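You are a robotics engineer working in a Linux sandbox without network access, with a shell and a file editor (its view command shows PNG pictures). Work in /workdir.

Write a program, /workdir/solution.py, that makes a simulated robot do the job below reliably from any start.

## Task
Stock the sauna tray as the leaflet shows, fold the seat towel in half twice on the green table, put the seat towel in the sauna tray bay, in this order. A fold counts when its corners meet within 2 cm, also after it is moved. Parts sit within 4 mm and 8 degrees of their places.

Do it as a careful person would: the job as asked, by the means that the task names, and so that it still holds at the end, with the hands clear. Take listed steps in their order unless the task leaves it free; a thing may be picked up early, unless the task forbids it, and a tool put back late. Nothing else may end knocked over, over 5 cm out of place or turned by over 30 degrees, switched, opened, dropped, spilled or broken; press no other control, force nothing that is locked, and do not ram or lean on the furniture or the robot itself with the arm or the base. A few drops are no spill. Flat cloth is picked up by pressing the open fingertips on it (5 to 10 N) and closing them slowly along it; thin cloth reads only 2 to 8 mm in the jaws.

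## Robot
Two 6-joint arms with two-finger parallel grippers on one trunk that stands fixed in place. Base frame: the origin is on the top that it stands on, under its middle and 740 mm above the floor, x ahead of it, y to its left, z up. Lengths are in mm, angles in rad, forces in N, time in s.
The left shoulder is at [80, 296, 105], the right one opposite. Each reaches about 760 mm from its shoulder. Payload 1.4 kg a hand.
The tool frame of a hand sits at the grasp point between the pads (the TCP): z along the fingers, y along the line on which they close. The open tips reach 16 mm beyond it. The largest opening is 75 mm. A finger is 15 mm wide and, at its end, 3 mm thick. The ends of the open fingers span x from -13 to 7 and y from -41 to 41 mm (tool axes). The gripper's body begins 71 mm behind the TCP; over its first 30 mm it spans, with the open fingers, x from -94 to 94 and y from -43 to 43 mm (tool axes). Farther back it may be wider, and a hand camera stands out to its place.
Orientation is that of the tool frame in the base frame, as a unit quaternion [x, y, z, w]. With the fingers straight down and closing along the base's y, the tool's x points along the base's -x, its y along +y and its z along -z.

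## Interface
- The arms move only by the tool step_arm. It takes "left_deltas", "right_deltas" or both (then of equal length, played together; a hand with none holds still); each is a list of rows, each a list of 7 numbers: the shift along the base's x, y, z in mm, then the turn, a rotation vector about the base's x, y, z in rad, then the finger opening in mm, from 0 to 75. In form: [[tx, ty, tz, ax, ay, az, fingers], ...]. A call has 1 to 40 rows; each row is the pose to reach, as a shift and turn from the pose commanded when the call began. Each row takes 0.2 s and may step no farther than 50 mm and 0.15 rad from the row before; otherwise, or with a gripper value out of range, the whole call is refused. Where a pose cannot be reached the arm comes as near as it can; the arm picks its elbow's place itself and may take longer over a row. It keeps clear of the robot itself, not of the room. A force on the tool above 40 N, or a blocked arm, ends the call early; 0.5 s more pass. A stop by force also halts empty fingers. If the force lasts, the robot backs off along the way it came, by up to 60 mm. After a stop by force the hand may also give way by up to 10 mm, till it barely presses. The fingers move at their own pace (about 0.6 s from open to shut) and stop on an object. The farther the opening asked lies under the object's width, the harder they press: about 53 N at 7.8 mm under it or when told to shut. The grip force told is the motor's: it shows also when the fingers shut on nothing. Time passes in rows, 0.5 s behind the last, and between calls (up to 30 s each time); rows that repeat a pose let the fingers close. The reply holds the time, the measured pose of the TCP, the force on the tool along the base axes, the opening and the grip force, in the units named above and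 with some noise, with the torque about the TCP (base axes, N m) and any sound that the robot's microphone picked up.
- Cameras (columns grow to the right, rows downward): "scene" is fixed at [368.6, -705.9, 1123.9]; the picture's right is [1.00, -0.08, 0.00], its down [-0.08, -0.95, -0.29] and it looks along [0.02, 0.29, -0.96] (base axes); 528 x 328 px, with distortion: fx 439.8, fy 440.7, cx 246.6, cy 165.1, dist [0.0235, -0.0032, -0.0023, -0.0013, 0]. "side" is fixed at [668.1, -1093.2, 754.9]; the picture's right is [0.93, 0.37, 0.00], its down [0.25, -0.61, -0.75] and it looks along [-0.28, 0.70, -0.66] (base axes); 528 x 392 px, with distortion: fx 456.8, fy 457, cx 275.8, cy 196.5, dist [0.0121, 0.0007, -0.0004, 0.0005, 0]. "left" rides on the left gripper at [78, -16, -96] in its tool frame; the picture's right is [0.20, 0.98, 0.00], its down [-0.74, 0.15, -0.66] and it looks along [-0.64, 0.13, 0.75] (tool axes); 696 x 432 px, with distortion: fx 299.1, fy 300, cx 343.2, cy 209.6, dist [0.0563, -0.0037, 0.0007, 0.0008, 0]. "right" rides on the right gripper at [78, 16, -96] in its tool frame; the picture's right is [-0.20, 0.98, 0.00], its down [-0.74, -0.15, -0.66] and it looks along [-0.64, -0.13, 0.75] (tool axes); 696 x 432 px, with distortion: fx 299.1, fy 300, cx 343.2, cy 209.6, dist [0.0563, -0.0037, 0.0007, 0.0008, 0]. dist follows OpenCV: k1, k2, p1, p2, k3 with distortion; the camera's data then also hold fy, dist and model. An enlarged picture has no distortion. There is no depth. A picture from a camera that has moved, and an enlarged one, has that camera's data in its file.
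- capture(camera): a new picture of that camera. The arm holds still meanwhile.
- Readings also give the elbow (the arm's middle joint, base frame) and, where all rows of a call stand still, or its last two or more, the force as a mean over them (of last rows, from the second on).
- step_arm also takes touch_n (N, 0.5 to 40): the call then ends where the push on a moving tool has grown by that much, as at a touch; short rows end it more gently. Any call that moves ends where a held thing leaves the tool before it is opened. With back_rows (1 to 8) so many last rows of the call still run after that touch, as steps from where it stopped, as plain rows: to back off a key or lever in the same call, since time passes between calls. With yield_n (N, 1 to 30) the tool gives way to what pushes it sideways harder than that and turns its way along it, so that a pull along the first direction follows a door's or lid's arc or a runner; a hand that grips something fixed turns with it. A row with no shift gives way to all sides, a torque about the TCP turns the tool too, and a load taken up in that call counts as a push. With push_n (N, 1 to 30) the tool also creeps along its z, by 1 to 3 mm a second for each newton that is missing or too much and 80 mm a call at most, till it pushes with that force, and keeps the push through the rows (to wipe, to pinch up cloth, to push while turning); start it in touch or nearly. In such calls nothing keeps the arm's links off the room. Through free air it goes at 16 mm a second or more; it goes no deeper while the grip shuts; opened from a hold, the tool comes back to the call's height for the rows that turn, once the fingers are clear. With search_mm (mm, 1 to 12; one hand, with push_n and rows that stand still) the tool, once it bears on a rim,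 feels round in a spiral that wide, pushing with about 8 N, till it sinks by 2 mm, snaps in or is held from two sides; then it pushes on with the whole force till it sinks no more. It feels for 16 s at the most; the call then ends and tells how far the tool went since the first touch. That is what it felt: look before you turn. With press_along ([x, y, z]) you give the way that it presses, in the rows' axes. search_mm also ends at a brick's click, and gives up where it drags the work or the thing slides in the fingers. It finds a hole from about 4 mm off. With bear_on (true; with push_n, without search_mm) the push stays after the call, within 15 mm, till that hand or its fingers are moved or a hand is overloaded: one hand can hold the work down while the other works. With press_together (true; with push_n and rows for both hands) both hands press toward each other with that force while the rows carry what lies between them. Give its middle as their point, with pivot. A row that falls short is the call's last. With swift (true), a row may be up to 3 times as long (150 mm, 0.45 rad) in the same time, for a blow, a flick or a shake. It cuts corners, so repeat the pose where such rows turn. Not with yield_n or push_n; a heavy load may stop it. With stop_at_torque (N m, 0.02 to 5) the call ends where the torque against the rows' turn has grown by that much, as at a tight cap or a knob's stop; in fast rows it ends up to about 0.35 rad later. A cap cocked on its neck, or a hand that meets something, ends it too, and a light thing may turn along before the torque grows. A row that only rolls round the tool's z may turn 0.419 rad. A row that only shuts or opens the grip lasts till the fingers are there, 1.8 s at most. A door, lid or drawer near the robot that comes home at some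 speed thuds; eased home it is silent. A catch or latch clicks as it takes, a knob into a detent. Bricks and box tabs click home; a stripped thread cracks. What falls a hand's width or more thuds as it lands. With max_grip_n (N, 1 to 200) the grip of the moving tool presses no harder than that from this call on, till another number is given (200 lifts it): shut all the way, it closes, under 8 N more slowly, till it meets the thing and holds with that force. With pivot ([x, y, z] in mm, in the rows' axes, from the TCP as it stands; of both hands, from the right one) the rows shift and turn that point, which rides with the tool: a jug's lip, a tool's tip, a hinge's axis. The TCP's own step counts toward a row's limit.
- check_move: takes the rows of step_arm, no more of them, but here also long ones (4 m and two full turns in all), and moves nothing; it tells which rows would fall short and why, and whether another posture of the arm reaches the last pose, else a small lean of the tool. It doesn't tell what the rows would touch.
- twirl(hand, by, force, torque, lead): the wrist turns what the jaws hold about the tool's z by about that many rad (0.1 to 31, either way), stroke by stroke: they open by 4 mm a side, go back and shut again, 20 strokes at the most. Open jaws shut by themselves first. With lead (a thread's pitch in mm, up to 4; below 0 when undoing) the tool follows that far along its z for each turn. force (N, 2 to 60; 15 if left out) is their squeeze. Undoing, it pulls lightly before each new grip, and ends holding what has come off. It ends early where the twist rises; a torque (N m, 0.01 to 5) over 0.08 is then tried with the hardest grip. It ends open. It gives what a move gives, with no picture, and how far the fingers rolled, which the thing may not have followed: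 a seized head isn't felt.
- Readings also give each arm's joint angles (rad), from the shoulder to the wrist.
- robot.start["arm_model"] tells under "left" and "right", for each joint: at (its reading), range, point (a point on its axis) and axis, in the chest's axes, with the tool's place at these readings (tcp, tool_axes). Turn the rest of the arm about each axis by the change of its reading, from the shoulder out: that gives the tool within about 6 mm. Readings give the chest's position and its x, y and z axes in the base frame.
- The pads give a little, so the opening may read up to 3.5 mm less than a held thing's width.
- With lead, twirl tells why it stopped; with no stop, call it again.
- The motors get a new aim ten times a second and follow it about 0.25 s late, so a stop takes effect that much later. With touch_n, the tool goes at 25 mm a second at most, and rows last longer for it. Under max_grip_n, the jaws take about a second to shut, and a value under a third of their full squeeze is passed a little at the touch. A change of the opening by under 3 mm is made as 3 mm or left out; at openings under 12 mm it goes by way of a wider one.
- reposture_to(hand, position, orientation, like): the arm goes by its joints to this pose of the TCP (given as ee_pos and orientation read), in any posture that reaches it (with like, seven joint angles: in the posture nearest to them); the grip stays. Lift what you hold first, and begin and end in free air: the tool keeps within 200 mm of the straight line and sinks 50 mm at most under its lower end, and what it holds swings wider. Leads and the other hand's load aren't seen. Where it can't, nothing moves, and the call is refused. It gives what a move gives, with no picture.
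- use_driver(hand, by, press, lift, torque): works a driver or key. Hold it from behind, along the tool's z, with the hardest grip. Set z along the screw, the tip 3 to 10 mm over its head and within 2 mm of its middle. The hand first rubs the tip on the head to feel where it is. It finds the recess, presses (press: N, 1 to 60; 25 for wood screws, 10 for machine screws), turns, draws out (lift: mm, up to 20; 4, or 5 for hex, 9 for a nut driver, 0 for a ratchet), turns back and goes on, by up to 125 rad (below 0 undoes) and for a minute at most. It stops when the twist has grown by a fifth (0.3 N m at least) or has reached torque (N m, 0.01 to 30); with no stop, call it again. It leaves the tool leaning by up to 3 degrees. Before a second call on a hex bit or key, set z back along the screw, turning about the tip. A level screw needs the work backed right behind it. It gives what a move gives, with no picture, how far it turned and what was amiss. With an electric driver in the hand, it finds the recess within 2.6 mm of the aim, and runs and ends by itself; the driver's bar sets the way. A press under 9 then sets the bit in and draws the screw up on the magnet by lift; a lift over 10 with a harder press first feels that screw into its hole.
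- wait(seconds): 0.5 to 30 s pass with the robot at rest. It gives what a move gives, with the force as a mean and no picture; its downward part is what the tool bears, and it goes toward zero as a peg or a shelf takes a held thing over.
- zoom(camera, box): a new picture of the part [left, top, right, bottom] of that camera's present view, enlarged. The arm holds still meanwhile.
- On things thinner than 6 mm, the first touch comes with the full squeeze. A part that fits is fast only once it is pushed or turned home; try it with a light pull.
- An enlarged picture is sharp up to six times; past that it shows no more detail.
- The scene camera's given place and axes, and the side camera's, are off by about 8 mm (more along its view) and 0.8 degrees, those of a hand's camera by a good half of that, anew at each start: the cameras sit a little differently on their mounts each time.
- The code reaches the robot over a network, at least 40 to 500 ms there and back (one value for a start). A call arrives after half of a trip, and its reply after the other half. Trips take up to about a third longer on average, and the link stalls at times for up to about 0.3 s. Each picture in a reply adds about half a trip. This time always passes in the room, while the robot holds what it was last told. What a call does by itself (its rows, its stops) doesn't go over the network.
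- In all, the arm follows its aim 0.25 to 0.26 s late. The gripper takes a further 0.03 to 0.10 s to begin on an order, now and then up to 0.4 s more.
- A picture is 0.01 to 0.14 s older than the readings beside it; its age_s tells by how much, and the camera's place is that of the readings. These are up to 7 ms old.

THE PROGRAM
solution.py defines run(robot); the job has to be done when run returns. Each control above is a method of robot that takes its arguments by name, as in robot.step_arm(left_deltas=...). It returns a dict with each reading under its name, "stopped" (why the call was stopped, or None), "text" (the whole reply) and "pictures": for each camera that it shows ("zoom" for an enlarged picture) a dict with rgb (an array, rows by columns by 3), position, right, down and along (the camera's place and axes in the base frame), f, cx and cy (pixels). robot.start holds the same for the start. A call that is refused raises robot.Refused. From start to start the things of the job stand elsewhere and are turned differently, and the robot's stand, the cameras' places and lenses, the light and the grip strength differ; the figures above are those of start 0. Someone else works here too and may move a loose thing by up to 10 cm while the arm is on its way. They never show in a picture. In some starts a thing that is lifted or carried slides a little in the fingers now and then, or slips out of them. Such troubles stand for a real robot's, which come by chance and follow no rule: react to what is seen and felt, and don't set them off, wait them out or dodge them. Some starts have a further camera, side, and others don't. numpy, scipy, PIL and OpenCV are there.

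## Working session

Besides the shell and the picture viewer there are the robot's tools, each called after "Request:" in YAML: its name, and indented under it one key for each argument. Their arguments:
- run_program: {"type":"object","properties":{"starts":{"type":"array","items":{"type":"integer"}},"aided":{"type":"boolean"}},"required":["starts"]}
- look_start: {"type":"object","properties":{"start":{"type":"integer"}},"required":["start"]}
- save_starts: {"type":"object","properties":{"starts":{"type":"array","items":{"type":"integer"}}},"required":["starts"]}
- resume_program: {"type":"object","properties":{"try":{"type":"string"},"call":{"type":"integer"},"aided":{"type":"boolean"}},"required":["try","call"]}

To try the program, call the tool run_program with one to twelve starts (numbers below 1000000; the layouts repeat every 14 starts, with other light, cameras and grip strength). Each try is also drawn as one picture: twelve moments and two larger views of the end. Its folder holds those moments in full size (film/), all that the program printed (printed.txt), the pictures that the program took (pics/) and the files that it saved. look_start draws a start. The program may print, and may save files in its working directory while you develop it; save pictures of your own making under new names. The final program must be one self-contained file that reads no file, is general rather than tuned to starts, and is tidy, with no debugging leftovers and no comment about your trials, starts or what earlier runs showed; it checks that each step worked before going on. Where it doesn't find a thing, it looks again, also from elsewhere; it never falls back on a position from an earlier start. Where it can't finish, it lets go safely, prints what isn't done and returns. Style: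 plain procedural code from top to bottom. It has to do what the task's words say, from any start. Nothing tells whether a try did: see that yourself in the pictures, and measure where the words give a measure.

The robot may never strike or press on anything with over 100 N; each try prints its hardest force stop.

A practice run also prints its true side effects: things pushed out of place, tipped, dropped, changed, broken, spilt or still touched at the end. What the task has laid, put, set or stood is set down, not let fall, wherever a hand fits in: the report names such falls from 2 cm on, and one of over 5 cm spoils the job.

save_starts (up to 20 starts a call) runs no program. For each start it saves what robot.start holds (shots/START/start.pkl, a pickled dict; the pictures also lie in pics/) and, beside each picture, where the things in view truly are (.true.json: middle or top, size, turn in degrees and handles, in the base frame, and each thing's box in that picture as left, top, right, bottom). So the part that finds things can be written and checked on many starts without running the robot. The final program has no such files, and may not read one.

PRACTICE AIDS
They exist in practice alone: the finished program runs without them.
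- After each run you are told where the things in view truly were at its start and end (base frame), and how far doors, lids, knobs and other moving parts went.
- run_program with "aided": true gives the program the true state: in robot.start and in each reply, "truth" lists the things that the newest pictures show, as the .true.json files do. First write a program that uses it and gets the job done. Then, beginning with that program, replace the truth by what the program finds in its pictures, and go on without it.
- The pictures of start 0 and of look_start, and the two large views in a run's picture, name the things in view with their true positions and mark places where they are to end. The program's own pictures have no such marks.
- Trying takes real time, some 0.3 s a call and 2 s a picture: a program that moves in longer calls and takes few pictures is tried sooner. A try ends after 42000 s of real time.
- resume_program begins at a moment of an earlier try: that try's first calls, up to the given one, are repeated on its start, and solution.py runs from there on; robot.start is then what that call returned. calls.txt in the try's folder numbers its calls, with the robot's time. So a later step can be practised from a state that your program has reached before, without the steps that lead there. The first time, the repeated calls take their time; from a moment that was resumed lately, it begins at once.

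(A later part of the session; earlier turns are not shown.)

```bash
cd /workdir && cat dev/src/60_survey.py
```

```text
# ---------------------------------------------------------------- finding things

PARKED = {"right": np.array([-2.3, -0.2, 1.4, 1.0, 1.57, 0.0]), "left": np.array([0.75, -0.85, 1.8, 1.3, 1.57, 0.0])}
HEADINGS = np.arange(24) * np.pi / 12


def level(pose):
    """The pose set upright on the table."""
    return shift(pose[0, 3], pose[1, 3], 0) @ turn(2, heading(pose[:3, 0]))


def middle_of(thing, pose):
    return apply(pose, np.array([[0, 0, thing.size[2] / 2]]))[..., 0, :]


def around(thing, pose, margin):
    """The corners of a box that encloses the thing with a margin."""
    return apply(pose, grid([-1, 1], [-1, 1], [-1, 1]) * (thing.size / 2 + margin) + [0, 0, thing.size[2] / 2])


def resting_doubt(thing, pose, sideways, yaw):
    return doubt_about(pose, shift(*middle_of(thing, pose)), (sideways, sideways, 0.8), (0.006, 0.006, yaw))


def distinct(thing, poses, scores, spacing, count):
    """The best few of the poses that differ from one another by the spacing or more."""
    poses, chosen = poses[np.argsort(-scores)], []
    while len(poses) and len(chosen) < count:
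        chosen.append(poses[0])
        poses = poses[norm(around(thing, poses, 0) - around(thing, poses[0], 0), axis=2).max(1) > spacing]
    return chosen


def merit(found):
    return found.colour + found.share


def hide_parts(job, view, behind=None):
    """Mask the known parts, or only those that stand nearer to the camera than the given pose."""
    covered = SimpleNamespace(**vars(view))
    covered.hidden = view.hidden.copy()
    for name, pose in job.poses.items():
        if behind is None or norm((pose - view.pose)[:2, 3]) < norm((behind - view.pose)[:2, 3]) - 1:
            for piece in PARTS[name].pieces:
                hide(covered, apply(pose, piece))
    return covered


def find_tray(job):
    """The tray's pose as the scene camera sees it."""
    view = look(job, "scene")
    centre = unproject(view, cv2.minMaxLoc(cv2.GaussianBlur(likeness(view, "tray"), (0, 0), 20))[3], 0)
    x, y, yaw = grid(np.arange(-75, 76, 15), np.arange(-75, 76, 15), HEADINGS).T
    poses = shift(centre[0] + x, centre[1] + y, 0) @ turn(2, yaw)
    pose = poses[colour_scores(view, TRAY, poses, 3).argmax()]
    view = hide_parts(job, look(job, "scene", around(TRAY, pose, 40)))
    found = locate(view, TRAY, pose, doubt_about(pose, view.pose, 6, 0.012) + resting_doubt(TRAY, pose, 12, 0.08))
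    if found.share < 0.55:
        raise Trouble("the tray is not to be seen")
    return found.pose


def note_room(job, view):
    """Add what the view shows of the table's top and of the wall at its edge."""
    green = cv2.morphologyEx(np.uint8((likeness(view, "table") > 0.6) & (view.hidden == 0)), cv2.MORPH_OPEN, np.ones((7, 7)))
    wall = cv2.morphologyEx(np.uint8(likeness(view, "wall") > 0.7) & np.uint8(view.colour[..., 0] > 0.68), cv2.MORPH_OPEN, np.ones((3, 3)))
    pixels = np.argwhere(green - cv2.erode(green, None))[:, ::-1]
    points = unproject(view, pixels, 0)[:, :2]
    close = (norm(points, axis=1) < 1300) & (norm(points - view.pose[:2, 3], axis=1) < 2.5 * view.pose[2, 3])
    walled = cv2.dilate(wall, np.ones((15, 15)))[pixels[:, 1], pixels[:, 0]] > 0
    job.table = cv2.convexHull(np.vstack([job.table, points[close]]).astype(np.float32))[:, 0]
    job.wall_foot = np.vstack([job.wall_foot, points[close & walled & (norm(points, axis=1) < 850)]])
    if len(job.wall_foot) > 30:
        foot = np.unique(np.round(job.wall_foot / 5), axis=0) * 5
        a, b = foot[np.random.default_rng(0).integers(len(foot), size=(2, 200))]
        across = unit(b - a + 0.1)[:, ::-1] * [1, -1]
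        near = abs(foot @ across.T - (a * across).sum(1)) < 10
        dx, dy, x, y = cv2.fitLine(np.float32(foot[near[:, near.sum(0).argmax()]]), cv2.DIST_L2, 0, 0.01, 0.01)[:, 0]
        along = np.array([dx, dy]) * np.sign(dx * y - dy * x)
        job.fixtures["wall"] = solid(shift(x, y, -100) @ turn(2, heading(along)) @ shift(0, 200, 0), (4000, 400, 2000))


def on_table(job, points):
    """How far inside the table's known top the points lie."""
    outward = unit(np.roll(job.table, -1, 0) - job.table)[:, ::-1] * [1, -1]
    return ((job.table * outward).sum(1) - points[..., :2] @ outward.T).min(-1)


def find_leaflet(job, view):
    x, y, yaw = grid(np.arange(-200, 1100, 30), np.arange(-900, 900, 30), HEADINGS).T
    poses = shift(x, y, 0) @ turn(2, yaw) @ turn(0, LEAFLET_LEAN)
    white = sample(cv2.blur(likeness(view, "paper"), (25, 25)), project(view, middle_of(LEAFLET, poses))[:, None])[:, 0]
    facing = (unit(poses[:, :2, 3] - job.tray[:2, 3]) * unit(poses[:, :2, 1])).sum(1)
    poses = poses[(white > 0.3) & (on_table(job, poses[:, :2, 3]) > 0) & (facing > 0.3)]
    found = max((locate(view, LEAFLET, pose, resting_doubt(LEAFLET, pose, 15, 0.1))
                 for pose in distinct(LEAFLET, poses, colour_scores(view, LEAFLET, poses, 2), 60, 4)), key=merit, default=None)
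    if not found or found.colour < 0.3:
        raise Trouble("the leaflet is not to be seen")
    job.leaflet = found.pose
    job.fixtures["leaflet"] = solid(found.pose @ shift(0, 40, -30), LEAFLET.size + [0, 80, 30])


def stances(part):
    """The ways in which a part can stand or lie with its middle over the origin."""
    lying = [turn(0, np.pi / 2) @ turn(2, k * np.pi / 2) for k in range(1 if part.round else 4 // len(part.turns))]
    poses = [turn(2, HEADINGS[:24 // len(part.turns)])]
    for T in lying:
        poses.append(shift(0, 0, abs(T[2, :3]) @ part.size / 2) @ turn(2, HEADINGS) @ T @ shift(0, 0, -part.size[2] / 2))
    return np.vstack(poses)


def candidates(job, view, name, places):
    """Likely poses of a part at some of these places, and their scores."""
    part = PARTS[name]
    places = np.c_[places[:, :2], ground(job, places)]
    others = [part_solid(other, pose) for other, pose in job.poses.items() if other != name] + list(job.fixtures.values())
    places = places[distance(np.c_[places + [0, 0, 9], np.zeros(len(places))][:, None], others) > 8]
    alike = np.max([likeness(view, list(COLOURS)[int(i)]) for i in set(part.skin[:, 7])], 0) * (1 - view.hidden)
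    poses = (shift(*places.T)[:, None] @ stances(part)).reshape(-1, 4, 4)
    poses = poses[sample(cv2.blur(alike, (3, 3)), project(view, middle_of(part, poses))[:, None])[:, 0] > 0.4]
    poses = poses[np.argsort(-colour_scores(view, part, poses, 8))[:1200]]
    return poses, colour_scores(view, part, poses) + 0.05 * (poses[:, 2, 2] > 0.5)


def places_round(point, reach, step):
    offsets = np.arange(-reach, reach + 1, step)
    return grid(point[0] + offsets, point[1] + offsets, [0])


def find_near(job, view, name, point, reach):
    """The best sighting of a part within reach of a point, or None."""
    part = PARTS[name]
    poses, scores = candidates(job, view, name, places_round(point, reach, 4 if reach < 30 else 8))
    sightings = [locate(view, part, pose, resting_doubt(part, pose, 3, 0.12)) for pose in distinct(part, poses, scores, 12, 4)]
    return max(sightings, key=merit, default=None)


def find_parts(job, camera):
    """Look all over the table for the parts whose places are not known; a doubtful sighting is kept as a hint."""
    places = places_round((400, -200), 650, 8)
    places = places[(on_table(job, places) > 0) & (norm(places - arm_foot("right"), axis=1) < 720)]
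    whole = hide_parts(job, look(job, camera))
    places = places[norm(places - whole.pose[:3, 3], axis=1) < 2.2 * whole.pose[2, 3]]
    pixels = project(whole, places + [0, 0, 20])
    busy = sample(likeness(whole, "table") + whole.hidden, pixels[:, None], 1)[:, 0] < 0.3
    busy &= distance(np.c_[places + [0, 0, 20], np.zeros(len(places))][:, None], list(job.fixtures.values())) > 0
    tile_size = whole.size / (4.5 if camera == "scene" else 2)
    tiles, views = np.floor(pixels / tile_size), []
    for tile in np.unique(tiles[busy], axis=0):
        if (tiles[busy] == tile).all(1).sum() > 3:
            view = look(job, camera, unproject(whole, (tile + grid([-0.3, 1.3], [-0.3, 1.3])) * tile_size, 20))
            hide(view, around(LEAFLET, job.leaflet, 5))
            views.append((view, places[(tiles == tile).all(1)]))
    for name in reversed(PARTS):
        if name in job.poses or not views:
            continue
        part, best, best_score = PARTS[name], None, 0
        poses, scores = map(np.concatenate, zip(*[candidates(job, view, name, spots) for view, spots in views]))
        for pose in distinct(part, poses, scores, 1.2 * part.size[2], 7):
            close = hide_parts(job, look(job, camera, around(part, pose, 30)), pose)
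            found = find_near(job, close, name, middle_of(part, pose), 16)
            score = merit(found) - 0.12 * (ground(job, middle_of(part, found.pose)) > 0) if found else 0
            if score > best_score:
                best, best_score = found.pose, score
            if best_score > 1.18:
                break
        if best_score > 1.0:
            job.poses[name] = best
        elif best_score > 0.7 and camera == "scene":
            job.hints.append(middle_of(part, best))


def patches(mask, size):
    """The mask's separate patches that are at least so many pixels wide, numbered from 1."""
    return cv2.connectedComponents(cv2.morphologyEx(np.uint8(mask), cv2.MORPH_OPEN, np.ones((size, size))), connectivity=4)[1]


def bare_table(view):
    """The pixels of the table: its green, and the glare or shade into which that fades without an edge."""
    red, blue, light = cv2.split(view.colour)
    shade = np.minimum(light, 0)
    green = (red + blue < 0.24 - 0.08 * shade) & (red < 0.12 - 0.08 * shade) & (view.rgb[..., 0] < 240)
    slopes = np.gradient(cv2.GaussianBlur(view.colour * np.float32([2, 2, 1]), (0, 0), 1.2), axis=(0, 1))
    labels = patches(norm(np.dstack(slopes), axis=2) < 0.03, 5)
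    share = np.bincount(labels.ravel(), green.ravel()) / np.bincount(labels.ravel())
    return green | (labels > 0) & (share[labels] > 0.4)


def towel_mask(job, view):
    """The pixels of the towel, the patch on the table that has the most blue in it; and those where it could be hidden."""
    note_room(job, view)
    view, scale = hide_parts(job, view), view.lens[0, 0] / view.pose[2, 3]
    hide(view, around(TRAY, job.tray, 3))
    for thing in (job.fixtures["leaflet"], job.fixtures["trunk"]):
        hide(view, apply(inv(thing.inverse), grid([-1, 1], [-1, 1], [-1, 1]) * (thing.half + 5)))
    for hand in SIDE:
        hide(view, arm_foot(hand) * [1, 1, 0] + grid([-42, 42], [-108, 108], [0, 12]))
    red, blue, light = cv2.split(view.colour)
    ground = unproject(view, np.dstack(np.meshgrid(*map(np.arange, view.size)))[::4, ::4], 0)
    usable = (cv2.resize(np.float32(on_table(job, ground)), view.hidden.shape[::-1]) > 0) & (view.hidden == 0)
    table = bare_table(view)
    nearby = cv2.blur(np.float32(np.dstack([light * table * usable, table * usable])), (int(60 * scale) + 9,) * 2)
    light = light - np.minimum(nearby[..., 0] / (nearby[..., 1] + 0.02), 0)
    size = 2 * int(1.5 * scale) + 3
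    labels = patches(usable & ~table, size)
    stripes = np.bincount(labels.ravel(), (np.clip(blue - red - 0.2, 0, 0.2) * (labels > 0) * (light < 0.3)).ravel())
    cloth = patches((labels == stripes.argmax()) & (light > np.where(abs(blue - red - 0.12) < 0.14, -0.5, -0.8)), size) > 0
    if stripes.max() < 15 * scale ** 2 or not cloth.any():
        raise Trouble("the towel is not to be seen")
    disc = cv2.getStructuringElement(cv2.MORPH_ELLIPSE, (2 * int(12 * scale) + 1,) * 2)
    outlines = cv2.findContours(cv2.morphologyEx(np.uint8(cloth), cv2.MORPH_CLOSE, disc), cv2.RETR_EXTERNAL, cv2.CHAIN_APPROX_NONE)[0]
    return cv2.fillPoly(np.zeros_like(view.hidden), outlines, 1), np.uint8(~usable)


def view_towel(job):
    """The scene camera's view, enlarged on the towel."""
    view = look(job, "scene")
    points = unproject(view, np.argwhere(towel_mask(job, view)[0])[:, ::-1], 0)
    return look(job, "scene", grid(*zip(points.min(0) - [50, 50, 0], points.max(0) + [50, 50, 0])))


def find_towel(job):
    """The towel as a solid."""
    view = view_towel(job)
    (x, y), size, degrees = cv2.minAreaRect(np.float32(unproject(view, np.argwhere(towel_mask(job, view)[0])[:, ::-1], 20)[:, :2]))
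    return solid(shift(x, y, 0) @ turn(2, np.radians(degrees)), (size[0] - 15, size[1] - 15, 50), min(size) / 2 - 8)


def fit_arm(job, sightings):
    """Fit the right arm's errors, and the tray's place, to the hand camera's sightings of the tray."""
    q, seen, weights = (np.array(column) for column in zip(*sightings))
    arm, spread = job.arms["right"], np.r_[ERROR_SPREAD, 15, 15, 0.015]

    def misfit(x):
        arm.errors, (dx, dy, yaw) = np.split(x * spread, [15])
        tray = job.tray @ shift(dx, dy, 0) @ turn(2, yaw)
        off = (weights @ to_vector(inv(tray) @ true_links(job, "right", q)[3] @ mount(job, "right") @ seen)[..., None])[..., 0]
        return np.r_[(off / (1 + (off ** 2).sum(1, keepdims=True) / 20) ** 0.25).ravel(), x]

    result = least_squares(misfit, np.zeros(18))
    good = norm(misfit(result.x)[:-18].reshape(-1, 6), axis=1) < 4.5
    dx, dy, yaw = (result.x * spread)[15:]
    return job.tray @ shift(dx, dy, 0) @ turn(2, yaw), good.sum()


def tour(job, hand, postures, count):
    """Stop in turn at so many of the postures, as unlike each other as can be."""
    chosen = [nearest(postures, joints_now(job, hand))]
    while len(chosen) < count:
        chosen.append(postures[norm(postures[:, None] - chosen, axis=2).min(1).argmax()])
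    while chosen:
        travel(job, hand, chosen.pop(norm(chosen - joints_now(job, hand), axis=1).argmin()), 75)
        yield joints_now(job, hand)


def calibrate(job):
    """Learn where the right hand truly is by looking at the tray from many sides. Gives the tray's pose that fits best."""
    sightings, tray, good = [], job.tray, 0
    for q in tour(job, "right", viewpoints(job, "right", apply(job.tray, np.array([[0, -50, 30]]))[0], 280, 420), 9):
        view = hide_parts(job, look(job, "right", around(TRAY, tray, 60)))
        found = locate(view, TRAY, tray, doubt_about(tray, view.pose, *((12, 0.055) if good < 4 else (6, 0.015))))
        if found.share > 0.55:
            doubt = 4 * inv(found.information + 1e-6 * np.eye(6)) + doubt_about(tray, view.pose, 0.7, 0.002)
            sightings.append((q, inv(view.pose) @ found.pose, inv(np.linalg.cholesky(doubt))))
            tray, good = fit_arm(job, sightings)
    if good < 6:
        raise Trouble("the right camera's views of the tray do not agree")
    return tray


def landmarks(view):
    """The rays, in the camera's frame, of the picture's distinctive points, and what each looks like."""
    free = 1 - cv2.dilate(view.hidden, np.ones((25, 25)))
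    keys, looks = cv2.SIFT_create(contrastThreshold=0.015).detectAndCompute(np.uint8(view.rgb.mean(2)), free)
    if len(keys) < 2:
        return np.zeros((2, 3)), np.zeros((2, 128))
    flat = (np.array([key.pt for key in keys]) - view.lens[:2, 2]) / view.lens.diagonal()[:2]
    return unit(np.c_[flat, np.ones(len(flat))]), np.sqrt(looks / looks.sum(1, keepdims=True))


def match_arms(job, shots):
    """Fit the left arm's errors so that rays to the same landmark meet. A shot is a hand, its joints and landmarks."""
    pairs = []
    for i, j in zip(*np.triu_indices(len(shots), 1)):
        (rays, looks), (other_rays, other_looks) = shots[i][2], shots[j][2]
        unlike = 2 - 2 * looks @ other_looks.T
        best, (first, second) = unlike.argmin(1), np.sort(unlike, 1)[:, :2].T
        sure = (first < 0.6 * second) & (unlike.argmin(0)[best] == np.arange(len(best)))
        pairs.append(np.c_[np.tile([i, j], (len(best), 1)), rays, other_rays[best]][sure])
    pairs, right = np.vstack(pairs), job.arms["right"].errors
    which, rays = pairs[:, :2].astype(int), pairs[:, 2:].reshape(-1, 2, 3, 1)

    def misses(x):
        job.arms["left"].errors, job.arms["right"].errors = x[:15] * ERROR_SPREAD, right + 0.15 * x[15:] * ERROR_SPREAD
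        cameras = np.array([true_links(job, hand, q)[3] @ mount(job, hand) for hand, q, _ in shots])[which]
        turned = (cameras[..., :3, :3] @ rays)[..., 0]
        normals = np.cross(unit(np.diff(cameras[..., :3, 3], axis=1)), turned)
        return (normals[:, 0] * turned[:, 1]).sum(1) / np.sqrt((normals ** 2).sum((1, 2)) + 1e-3)

    def misfit(x, scale):
        off = misses(x) / scale
        return np.r_[np.sign(off) * np.sqrt(np.log1p(off ** 2) / 2), x]

    x = np.zeros(30)
    for scale in (0.05, 0.015, 0.004):
        x = least_squares(misfit, x, args=(scale,), max_nfev=15).x
    across = np.array([hand for hand, *_ in shots])[which]
    agreeing = (abs(misses(x)) < 0.006)[across[:, 0] != across[:, 1]]
    return agreeing.sum() > max(80, 0.4 * len(agreeing))


def calibrate_left(job, point):
    """Learn where the left hand truly is from what both cameras see round a point."""
    shots = []
    for reach in (380, 450):
        for hand, count in (("right", 4), ("left", 7)):
            for q in tour(job, hand, viewpoints(job, hand, point, reach - 100, reach + 100, point[None]), count):
                shots.append((hand, q, landmarks(look(job, hand))))
            park(job, hand)
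        if match_arms(job, shots):
            return
    raise Trouble("the two hand cameras do not agree")


def shift_world(job, change):
    """Correct all that the scene camera has found by the same small move."""
    job.tray, job.leaflet, job.scene_pose = change @ [job.tray, job.leaflet, job.scene_pose]
    job.poses = {name: change @ pose for name, pose in job.poses.items()}
    job.table, job.wall_foot = (points @ change[:2, :2].T + change[:2, 3] for points in (job.table, job.wall_foot))
    for name, thing in dict(job.fixtures, towel=job.towel).items():
        if name in ("wall", "leaflet", "towel"):
            thing.inverse = np.float32(thing.inverse @ inv(change))


def survey(job):
    """Find tray, room and parts with the scene camera; the tray then serves to correct that camera's pose."""
    job.poses, job.arms["right"].errors = {}, np.zeros(15)
    seen = find_tray(job)
    job.tray = level(seen)
    job.scene_pose = job.tray @ inv(seen) @ job.scene_pose
    job.table, job.wall_foot = np.zeros((0, 2)), np.zeros((0, 2))
    view = look(job, "scene")
    note_room(job, view)
    find_leaflet(job, view)
    find_parts(job, "scene")
    job.towel = find_towel(job)


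def begin(robot):
    job = SimpleNamespace(robot=robot, reading=robot.start, arms={}, cameras={}, poses={}, fixtures={},
                          stocked=[], barred=[], hints=[], load=None, towel=None, folds=0, rng=np.random.default_rng(0))
    for camera in ("scene", *SIDE):
        job.cameras[camera] = make_view(robot.capture(camera=camera)["pictures"][camera])
    job.scene_pose = job.cameras["scene"].pose
    for hand in SIDE:
        given = inv(links(hand, joints_now(job, hand))[3]) @ job.cameras[hand].pose
        job.arms[hand] = SimpleNamespace(errors=np.zeros(15), mount=given, opening=75.0, sheets=1)
        job.fixtures[hand + " foot"] = solid(shift(*arm_foot(hand)[:2], 0), (72, 230, 68))
    job.fixtures.update(trunk=solid(np.eye(4), (120, 120, 110), 30), mast=solid(np.eye(4), (60, 60, 2000), 30))
    return job


def rise(job, hand):
    """Lift the hand straight out of the things on the table, tipping it forward to reach that high."""
    tool = tool_now(job, hand)
    outward = turn(2, heading(tool[:3, 3] - arm_foot(hand)))
    lifted = outward @ turn(1, -0.9) @ inv(outward) @ tool
    lifted[:3, 3] = tool[:3, 3] + [0, 0, 150]
    follow(job, {hand: straight(job, hand, lifted)})
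```

```bash
cd /workdir && cat dev/src/80_stocking.py
```

```text
# ---------------------------------------------------------------- stocking the tray

GRIP_FORCE = 55
POCKET_DEPTH = TRAY_SIZE[2] - TRAY_FLOOR


def share_in_sight(view, thing, pose):
    return in_sight(view, project(view, apply(pose, thing.skin[:, :3]))).mean()


def sight(job, view, name):
    """A loose part's pose in a view, or None if it is not where it was. In deep shade its outline has to do."""
    part, pose = PARTS[name], job.poses[name]
    view = hide_parts(job, view, pose)
    doubt = resting_doubt(part, pose, 4, 0.1) + doubt_about(pose, view.pose, 1, 0.003)
    outlined, _, share = fit_edges(view, part, pose, pose, doubt, 7)
    by_outline = SimpleNamespace(pose=outlined, share=share, colour=colour_scores(view, part, outlined[None])[0])
    found = max(by_outline, locate(view, part, pose, doubt), key=merit)
    return found.pose if found.share > 0.62 or (merit(found) > 0.7 and found.colour > 0.15) else None


def park(job, hand):
    if abs(joints_now(job, hand) - PARKED[hand]).max() > 0.05:
        travel(job, hand, PARKED[hand])


def face(job, hand, point, near, far):
    """Take a hand's camera to a nearby view of the point, as much from above as can be."""
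    outward = (point - arm_foot(hand)) * [1, 1, 0]
    postures = viewpoints(job, hand, point + unit(outward) * max(220 - norm(outward), 0), near, far)
    slant = true_links(job, hand, postures)[3][:, 2, 2]
    effort = abs(postures - joints_now(job, hand)).sum(1) + abs(postures[:, 4:] - [np.pi / 2, 0]).sum(1) + 3 * slant
    effort += job.rng.uniform(0, 0.6, len(effort))
    travel(job, hand, postures[effort.argmin()])


def forget(job, name):
    job.hints.append(middle_of(PARTS[name], job.poses.pop(name)))


def check_parts(job, camera):
    """Forget the places of loose parts that should be in the camera's view and are not."""
    view = look(job, camera)
    for name, pose in list(job.poses.items()):
        close = norm(pose[:3, 3] - view.pose[:3, 3]) < 1.8 * view.pose[2, 3]
        if name not in job.stocked and close and share_in_sight(hide_parts(job, view, pose), PARTS[name], pose) > 0.7:
            found = sight(job, view if camera in SIDE else look(job, camera, around(PARTS[name], pose, 30)), name)
            if found is None:
                forget(job, name)
            elif camera in SIDE:
                job.poses[name] = found


def check_tray(job):
    """Look whether the tray, with what stands in it, has been moved."""
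    park(job, "right")
    tray = find_tray(job)
    if norm(around(TRAY, tray, 0) - around(TRAY, job.tray, 0), axis=1).max() > 12:
        job.tray, change = level(tray), level(tray) @ inv(job.tray)
        job.poses.update({name: change @ job.poses[name] for name in job.stocked})


def search(job, name):
    """Check tray and parts with the scene camera, and look for what is missing, also from the hand."""
    check_tray(job)
    check_parts(job, "scene")
    if len(job.poses) < len(PARTS):
        find_parts(job, "scene")
    tour = ((0, 280), (-0.4, 500), (-0.7, 300), (0.7, 300), (0.2, 480), (1.6, 300), (-0.9, 450), (0.9, 480))
    points = 2 * job.hints[-4:] + [arm_foot("right") * [1, 1, 0] + reach * turn(2, bearing)[:3, 0] for bearing, reach in tour]
    job.hints = []
    for point in points:
        if len(job.poses) < len(PARTS):
            face(job, "right", point, 260, 360)
            find_parts(job, "right")
    if name not in job.poses:
        check_pocket(job, name)
    if name not in job.poses:
        raise Trouble(f"the {name} is not to be seen")


def look_over(job, name):
    """Check the loose parts from above the named one, and look anew for those that are not in their places."""
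    if len(job.poses) < len(PARTS):
        search(job, name)
    for _ in range(3):
        face(job, "right", middle_of(PARTS[name], job.poses[name]), 230, 300)
        known = len(job.poses)
        check_parts(job, "right")
        if len(job.poses) < known:
            find_parts(job, "right")
        if len(job.poses) >= known and name in job.poses:
            return
        search(job, name)


def load_pose(job):
    return tool_now(job, "right") @ job.load.held


def tool_for(job, pose):
    """The tool's pose that gives the held part this pose."""
    return pose @ inv(job.load.held)


def slid(job):
    """How much lower the held part is thought to hang than when it was taken."""
    return max((tool_now(job, "right") @ (job.load.taken - job.load.held))[2, 3], 0)


def see_load(job):
    """Note how far the held part has slid down in the fingers, if it clearly has."""
    part, tool, pose = PARTS[job.load.name], tool_now(job, "right"), load_pose(job)
    view = hide_parts(job, look(job, "right"), pose)
    view.scale = view.lens[0, 0] / 130
    downward = [-tool[2, :3], job.load.down] if -tool[2, :3] @ job.load.down < 0.95 else [-tool[2, :3]]
    slides, scores = [length * down * [1, 0, 1] for down in downward for length in range(0, 57, 4)], []
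    for slide in slides:
        pose = tool @ shift(*slide) @ job.load.held
        pose, _, share = fit_edges(view, part, pose, pose, doubt_about(pose, tool, 1, 0.005), 3)
        score = share + colour_scores(view, part, pose[None])[0] + edge_scores(view, outline(view, part, pose), pose[None], 1)[0]
        scores.append(score - 0.2 * (norm(slide) > 5) - 0.08 * (norm(slide) > 0))
    job.load.held, job.load.down = shift(*slides[np.argmax(scores)]) @ job.load.held, downward[0]


def lower(job, hand, *goals, step=3.5):
    """Go gently through these poses till the hand meets something. Tells whether it did."""
    return play(job, paced({hand: straight(job, hand, *goals)}, step), touch_n=7) is not None


def lift(job, hand, height, step=12):
    follow(job, {hand: straight(job, hand, shift(0, 0, height) @ tool_now(job, hand))}, step)


def take(job, plan):
    """Grasp a part and lift it. A posture in which that fails is barred for the next plans."""
    name, part, opening = plan.name, PARTS[plan.name], min(plan.width + PICK_PLAY, 75)
    job.poses[name] = plan.pick @ inv(plan.grasp)
    job.barred.append(joints_for(job, "right", plan.pick))
    travel(job, "right", joints_for(job, "right", backed_off(plan.pick, 55)), opening)
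    pose = sight(job, look(job, "right"), name)
    if pose is None or norm(around(part, pose, 0) - around(part, job.poses[name], 0), axis=1).max() > 14:
        forget(job, name)
        raise Trouble(f"the {name} is no longer where it was")
    follow(job, {"right": straight(job, "right", backed_off(pose @ plan.grasp, 40))}, 15)
    follow(job, {"right": straight(job, "right", pose @ plan.grasp)}, 10)
    settle(job, "right", pose @ plan.grasp, 1.5, 2)
    if norm((tool_now(job, "right") - pose @ plan.grasp)[:3, 3]) > 7:
        let_go(job, opening)
        raise Trouble(f"the hand did not get down to the {name}")
    set_fingers(job, "right", [0] * 3, max_grip_n=GRIP_FORCE)
    tool = tool_now(job, "right")
    held = shift(0, -middle_of(part, inv(tool) @ pose)[1], 0) @ inv(tool) @ pose
    job.load = SimpleNamespace(name=name, width=plan.width, held=held, taken=held, down=-tool[2, :3])
    if not holding(job):
        let_go(job, opening)
        raise Trouble(f"the fingers missed the {name}")
    del job.poses[name], job.barred[-1]
    lift(job, "right", 38)
    see_load(job)


def let_go(job, opening):
    """Open the fingers and draw them back till they are clear, or as far as there is room."""
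    job.load = None
    set_fingers(job, "right", [min(opening, 75)] * 2)
    lengths = np.arange(0, 121, 5)
    path = joints_for(job, "right", backed_off(tool_now(job, "right"), lengths))
    room = clearance(job, "right", path, gap(job, "right"), solids_but(job))
    usable = np.cumprod((joint_room(path) > -0.02) & ((lengths <= 55) | (room > 2)))
    gain = np.minimum(room, 18) + np.minimum(lengths, 55) - 0.03 * lengths
    follow(job, {"right": path[:max(2, np.where(usable, gain, -np.inf).argmax() + 1)]}, 12)


def carry(job, goal):
    """Bring the held part over a pose, high enough to allow for its sliding down on the way, and look at it there."""
    part = PARTS[job.load.name]
    points = apply(job.load.held, np.vstack([part.skin[::7, :3], part.pieces[0][::19]]))
    height, lean = grid([58, 46, 34, 22, 14], [0, 0.15, 0.3]).T
    tool = tool_for(job, goal)
    outward = shift(*tool[:3, 3]) @ turn(2, heading(tool[:3, 3] - arm_foot("right")))
    postures = joints_for(job, "right", shift(0, 0, height) @ outward @ turn(1, -lean) @ inv(outward) @ tool)
    room = clearance(job, "right", postures, job.load.width, solids_but(job), np.c_[points, np.full(len(points), 2)])
    best = (np.minimum(room, 16) + 0.2 * height - 10 * lean).argmax()
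    points = np.vstack([points, points - tool[2, :3] * np.clip(room[best] - 12, 0, 25)])
    travel(job, "right", postures[best], load=np.c_[points, np.full(len(points), 2)])
    see_load(job)


def set_down(job, rest):
    """Put the held part on the table."""
    carry(job, rest)
    lower(job, "right", *tool_for(job, shift(0, 0, [20, -15 - slid(job)]) @ rest), step=4)
    job.poses[job.load.name] = flattened(job, job.load.name, load_pose(job))
    let_go(job, job.load.width + PICK_PLAY)


def see_tray(job):
    """The tray's pose as the hand's camera sees it past the held part."""
    view = hide_parts(job, look(job, "right"))
    for piece in PARTS[job.load.name].pieces:
        hide(view, apply(load_pose(job), piece))
    doubt = doubt_about(job.tray, view.pose, 1.5, 0.005) + resting_doubt(TRAY, job.tray, 1.5, 0.008)
    tray, _, share = fit_edges(view, TRAY, job.tray, job.tray, doubt, 7)
    if share < 0.3 and in_sight(view, project(view, apply(tray, TRAY.edges[:, :3]))).sum() > 80:
        raise Trouble("the tray is no longer where it was")
    return tray


def tipped(part, side, stages):
    """Poses of a part over its seat as it leans towards a corner.

    A stage gives the share of the lean, how far the corner is inside the walls, and how far under the rim.
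    """
    lean = np.cross([0, 0, 1], side * (0.2 if part.round else np.minimum(4.5 / part.size, 0.17)))
    corner = side * part.size / 2
    poses = [to_pose([*corner - inset * side + [0, 0, POCKET_DEPTH - sunk], *share * lean]) for share, inset, sunk in stages]
    return poses @ shift(*-corner)


def roomiest_sides(job, seated):
    """The corners towards which the held part can lean over its pocket, those with the most room first."""
    part = PARTS[job.load.name]
    sides = rings([(1, 0)], 8) if part.round else grid([-1, 1], [-1, 1], [0])
    tools = tool_for(job, seated @ [tipped(part, side, [(1, 4, -6), (1, -4, 4)]) for side in sides])
    top = apply(job.load.held, part.pieces[0][part.pieces[0][:, 2] > 40])
    room = clearance(job, "right", joints_for(job, "right", tools), job.load.width, solids_but(job), np.c_[top, 0 * top[:, 0]]).min(1)
    return sides[np.argsort(-room)][:(room > min(room.max() - 1, 6)).sum()]


def tip_in(job, seat, side):
    """Dip the held part into its pocket by a corner, draw it against the walls, right it and lower it.

    Gives how deep it went in, or 0 if it strayed from the pocket.
    """
    part, seated, doubtful = PARTS[job.load.name], job.tray @ seat, slid(job)
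    high, low, dipped = tipped(part, side, [(1, 4.5, -11), (1, 4.5, -5), (1, 4.5, 13 + doubtful)])
    if not lower(job, "right", tool_for(job, seated @ high), step=5):
        seated = see_tray(job) @ seat
        lower(job, "right", *tool_for(job, seated @ [low, dipped]), step=3)
    beyond = POCKET_DEPTH - apply(inv(seated) @ load_pose(job), side[None] * part.size / 2)[0, 2] - 3.5
    felt = beyond if beyond < 4 else min(beyond, doubtful)
    job.load.held = inv(tool_now(job, "right")) @ shift(0, 0, felt) @ load_pose(job)
    stages = [(1, 1, 3), (1, -3, 3), (1, -6, 3.5), *np.linspace((0.8, -6, 4), (0, -6, 6), 6), (0, -4, 7), (0, -2, 7), (0, -1, 7)]
    poses = tool_for(job, shift(0, 0, felt - beyond) @ seated @ tipped(part, side, stages))
    play(job, {"right": reachable(job, "right", poses)}, touch_n=22)
    for drop, step in ((7, 2), (32, 3.5), (14, 3.5)):
        lower(job, "right", shift(0, 0, -drop) @ tool_now(job, "right"), step=step)
        *aside, height = (inv(seated) @ load_pose(job))[:3, 3]
        if norm(aside) > 9 or not 4 < height < POCKET_DEPTH - 5:
            break
    return (POCKET_DEPTH - height) * (norm(aside) < 9)


def seat_merits(job, view, name):
    """How well the view shows the part standing in its pocket, and standing on the rim."""
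    part, pose, merits = PARTS[name], pocket_pose(job, name), []
    view = hide_parts(job, view, pose)
    view.floor, view.scale = TRAY_SIZE[2] + 2, view.lens[0, 0] / norm((pose - view.pose)[:3, 3])
    for height in (0, POCKET_DEPTH):
        raised = shift(0, 0, height) @ pose
        raised, _, share = fit_edges(view, part, raised, raised, doubt_about(raised, raised, (2.5, 2.5, 1.5), 0.02), 6)
        merits.append(share + colour_scores(view, part, raised[None])[0] + edge_scores(view, outline(view, part, raised), raised[None], 1)[0])
    return merits


def check_pocket(job, name):
    """Look at a part's pocket, from up to three places, and note whether the part stands in it."""
    pose, merits = pocket_pose(job, name), []
    job.poses[name] = pose
    for reach in (200, 260, 320):
        face(job, "right", middle_of(PARTS[name], pose), reach, reach + 60)
        merits.append(seat_merits(job, look(job, "right", around(PARTS[name], pose, 45)), name))
        seated, raised = np.mean(merits, 0)
        if seated > max(1.0, raised + 0.15) or seated < 0.4:
            break
    job.stocked = [other for other in job.stocked if other != name]
    if seated > max(0.8, raised):
        job.stocked.append(name)
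    else:
        del job.poses[name]


def insert(job, rest):
    """Stand the held part in its pocket."""
    name, seat = job.load.name, inv(job.tray) @ rest
    carry(job, shift(0, 0, POCKET_DEPTH) @ rest)
    for attempt in range(4):
        sides = roomiest_sides(job, job.tray @ seat)
        if tip_in(job, seat, sides[attempt % len(sides)]) > POCKET_DEPTH - 8:
            job.poses[name] = pocket_pose(job, name)
            let_go(job, job.load.width + RELEASE_PLAY)
            return check_pocket(job, name)
        lift(job, "right", max(TRAY_SIZE[2] - load_pose(job)[2, 3], 0) + 14, 8)
    raise Trouble(f"the {name} does not go into its pocket")


def note_slip(job):
    """A bottle that slips may stay caught by its cap; anything else has fallen where the hand is."""
    part = PARTS[job.load.name]
    if part.round and 15 < gap(job, "right") < job.load.width:
        job.load.held = job.load.held @ shift(0, 0, inv(job.load.held)[2, 3] - part.size[2] - 3)
        job.load.width, job.load.taken = gap(job, "right") + 1, job.load.held @ shift(0, 0, 8)
    else:
        job.hints.append(middle_of(part, load_pose(job)) * [1, 1, 0])
        job.load = None
        set_fingers(job, "right", [gap(job, "right") + 8])


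def recover(job, name):
    """After trouble, get the hand clear, put down what it holds, and look at everything again."""
    over_pocket = job.load and norm((load_pose(job) - pocket_pose(job, job.load.name))[:2, 3]) < 60
    if job.load and not holding(job):
        note_slip(job)
    for height in (40, 20):
        raised = joints_for(job, "right", shift(0, 0, height) @ tool_now(job, "right"))
        if tool_now(job, "right")[2, 3] < 140 and joint_room(raised) > 0:
            play(job, paced({"right": np.array([joints_now(job, "right"), raised])}, 10))
    if job.load:
        plan = plan_move(job, job.load.name, [part_solid(job.load.name, pocket_pose(job, job.load.name))], job.load.held)
        if not np.isfinite(plan.score):
            raise Trouble(f"there is no place to put down the {job.load.name}")
        set_down(job, plan.rest)
    elif over_pocket:
        check_pocket(job, name)
    search(job, name)


def stock(job, name):
    """Get a part into its pocket, by way of other moves if need be."""
    troubles, troubled = [], False
    for _ in range(18):
        try:
            if troubled:
                recover(job, name)
            if name not in job.stocked:
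                look_over(job, name)
            if name not in job.stocked:
                plan, troubled = plan_step(job, name), False
                take(job, plan)
                (insert if plan.pocket else set_down)(job, plan.rest)
        except Trouble as trouble:
            troubles.append(str(trouble))
            if troubles.count(str(trouble)) > 3:
                raise
            print(f"Trying again: {trouble}.")
            troubled = True
        if name in job.stocked:
            return
    raise Trouble(f"the {name} could not be stocked")
```

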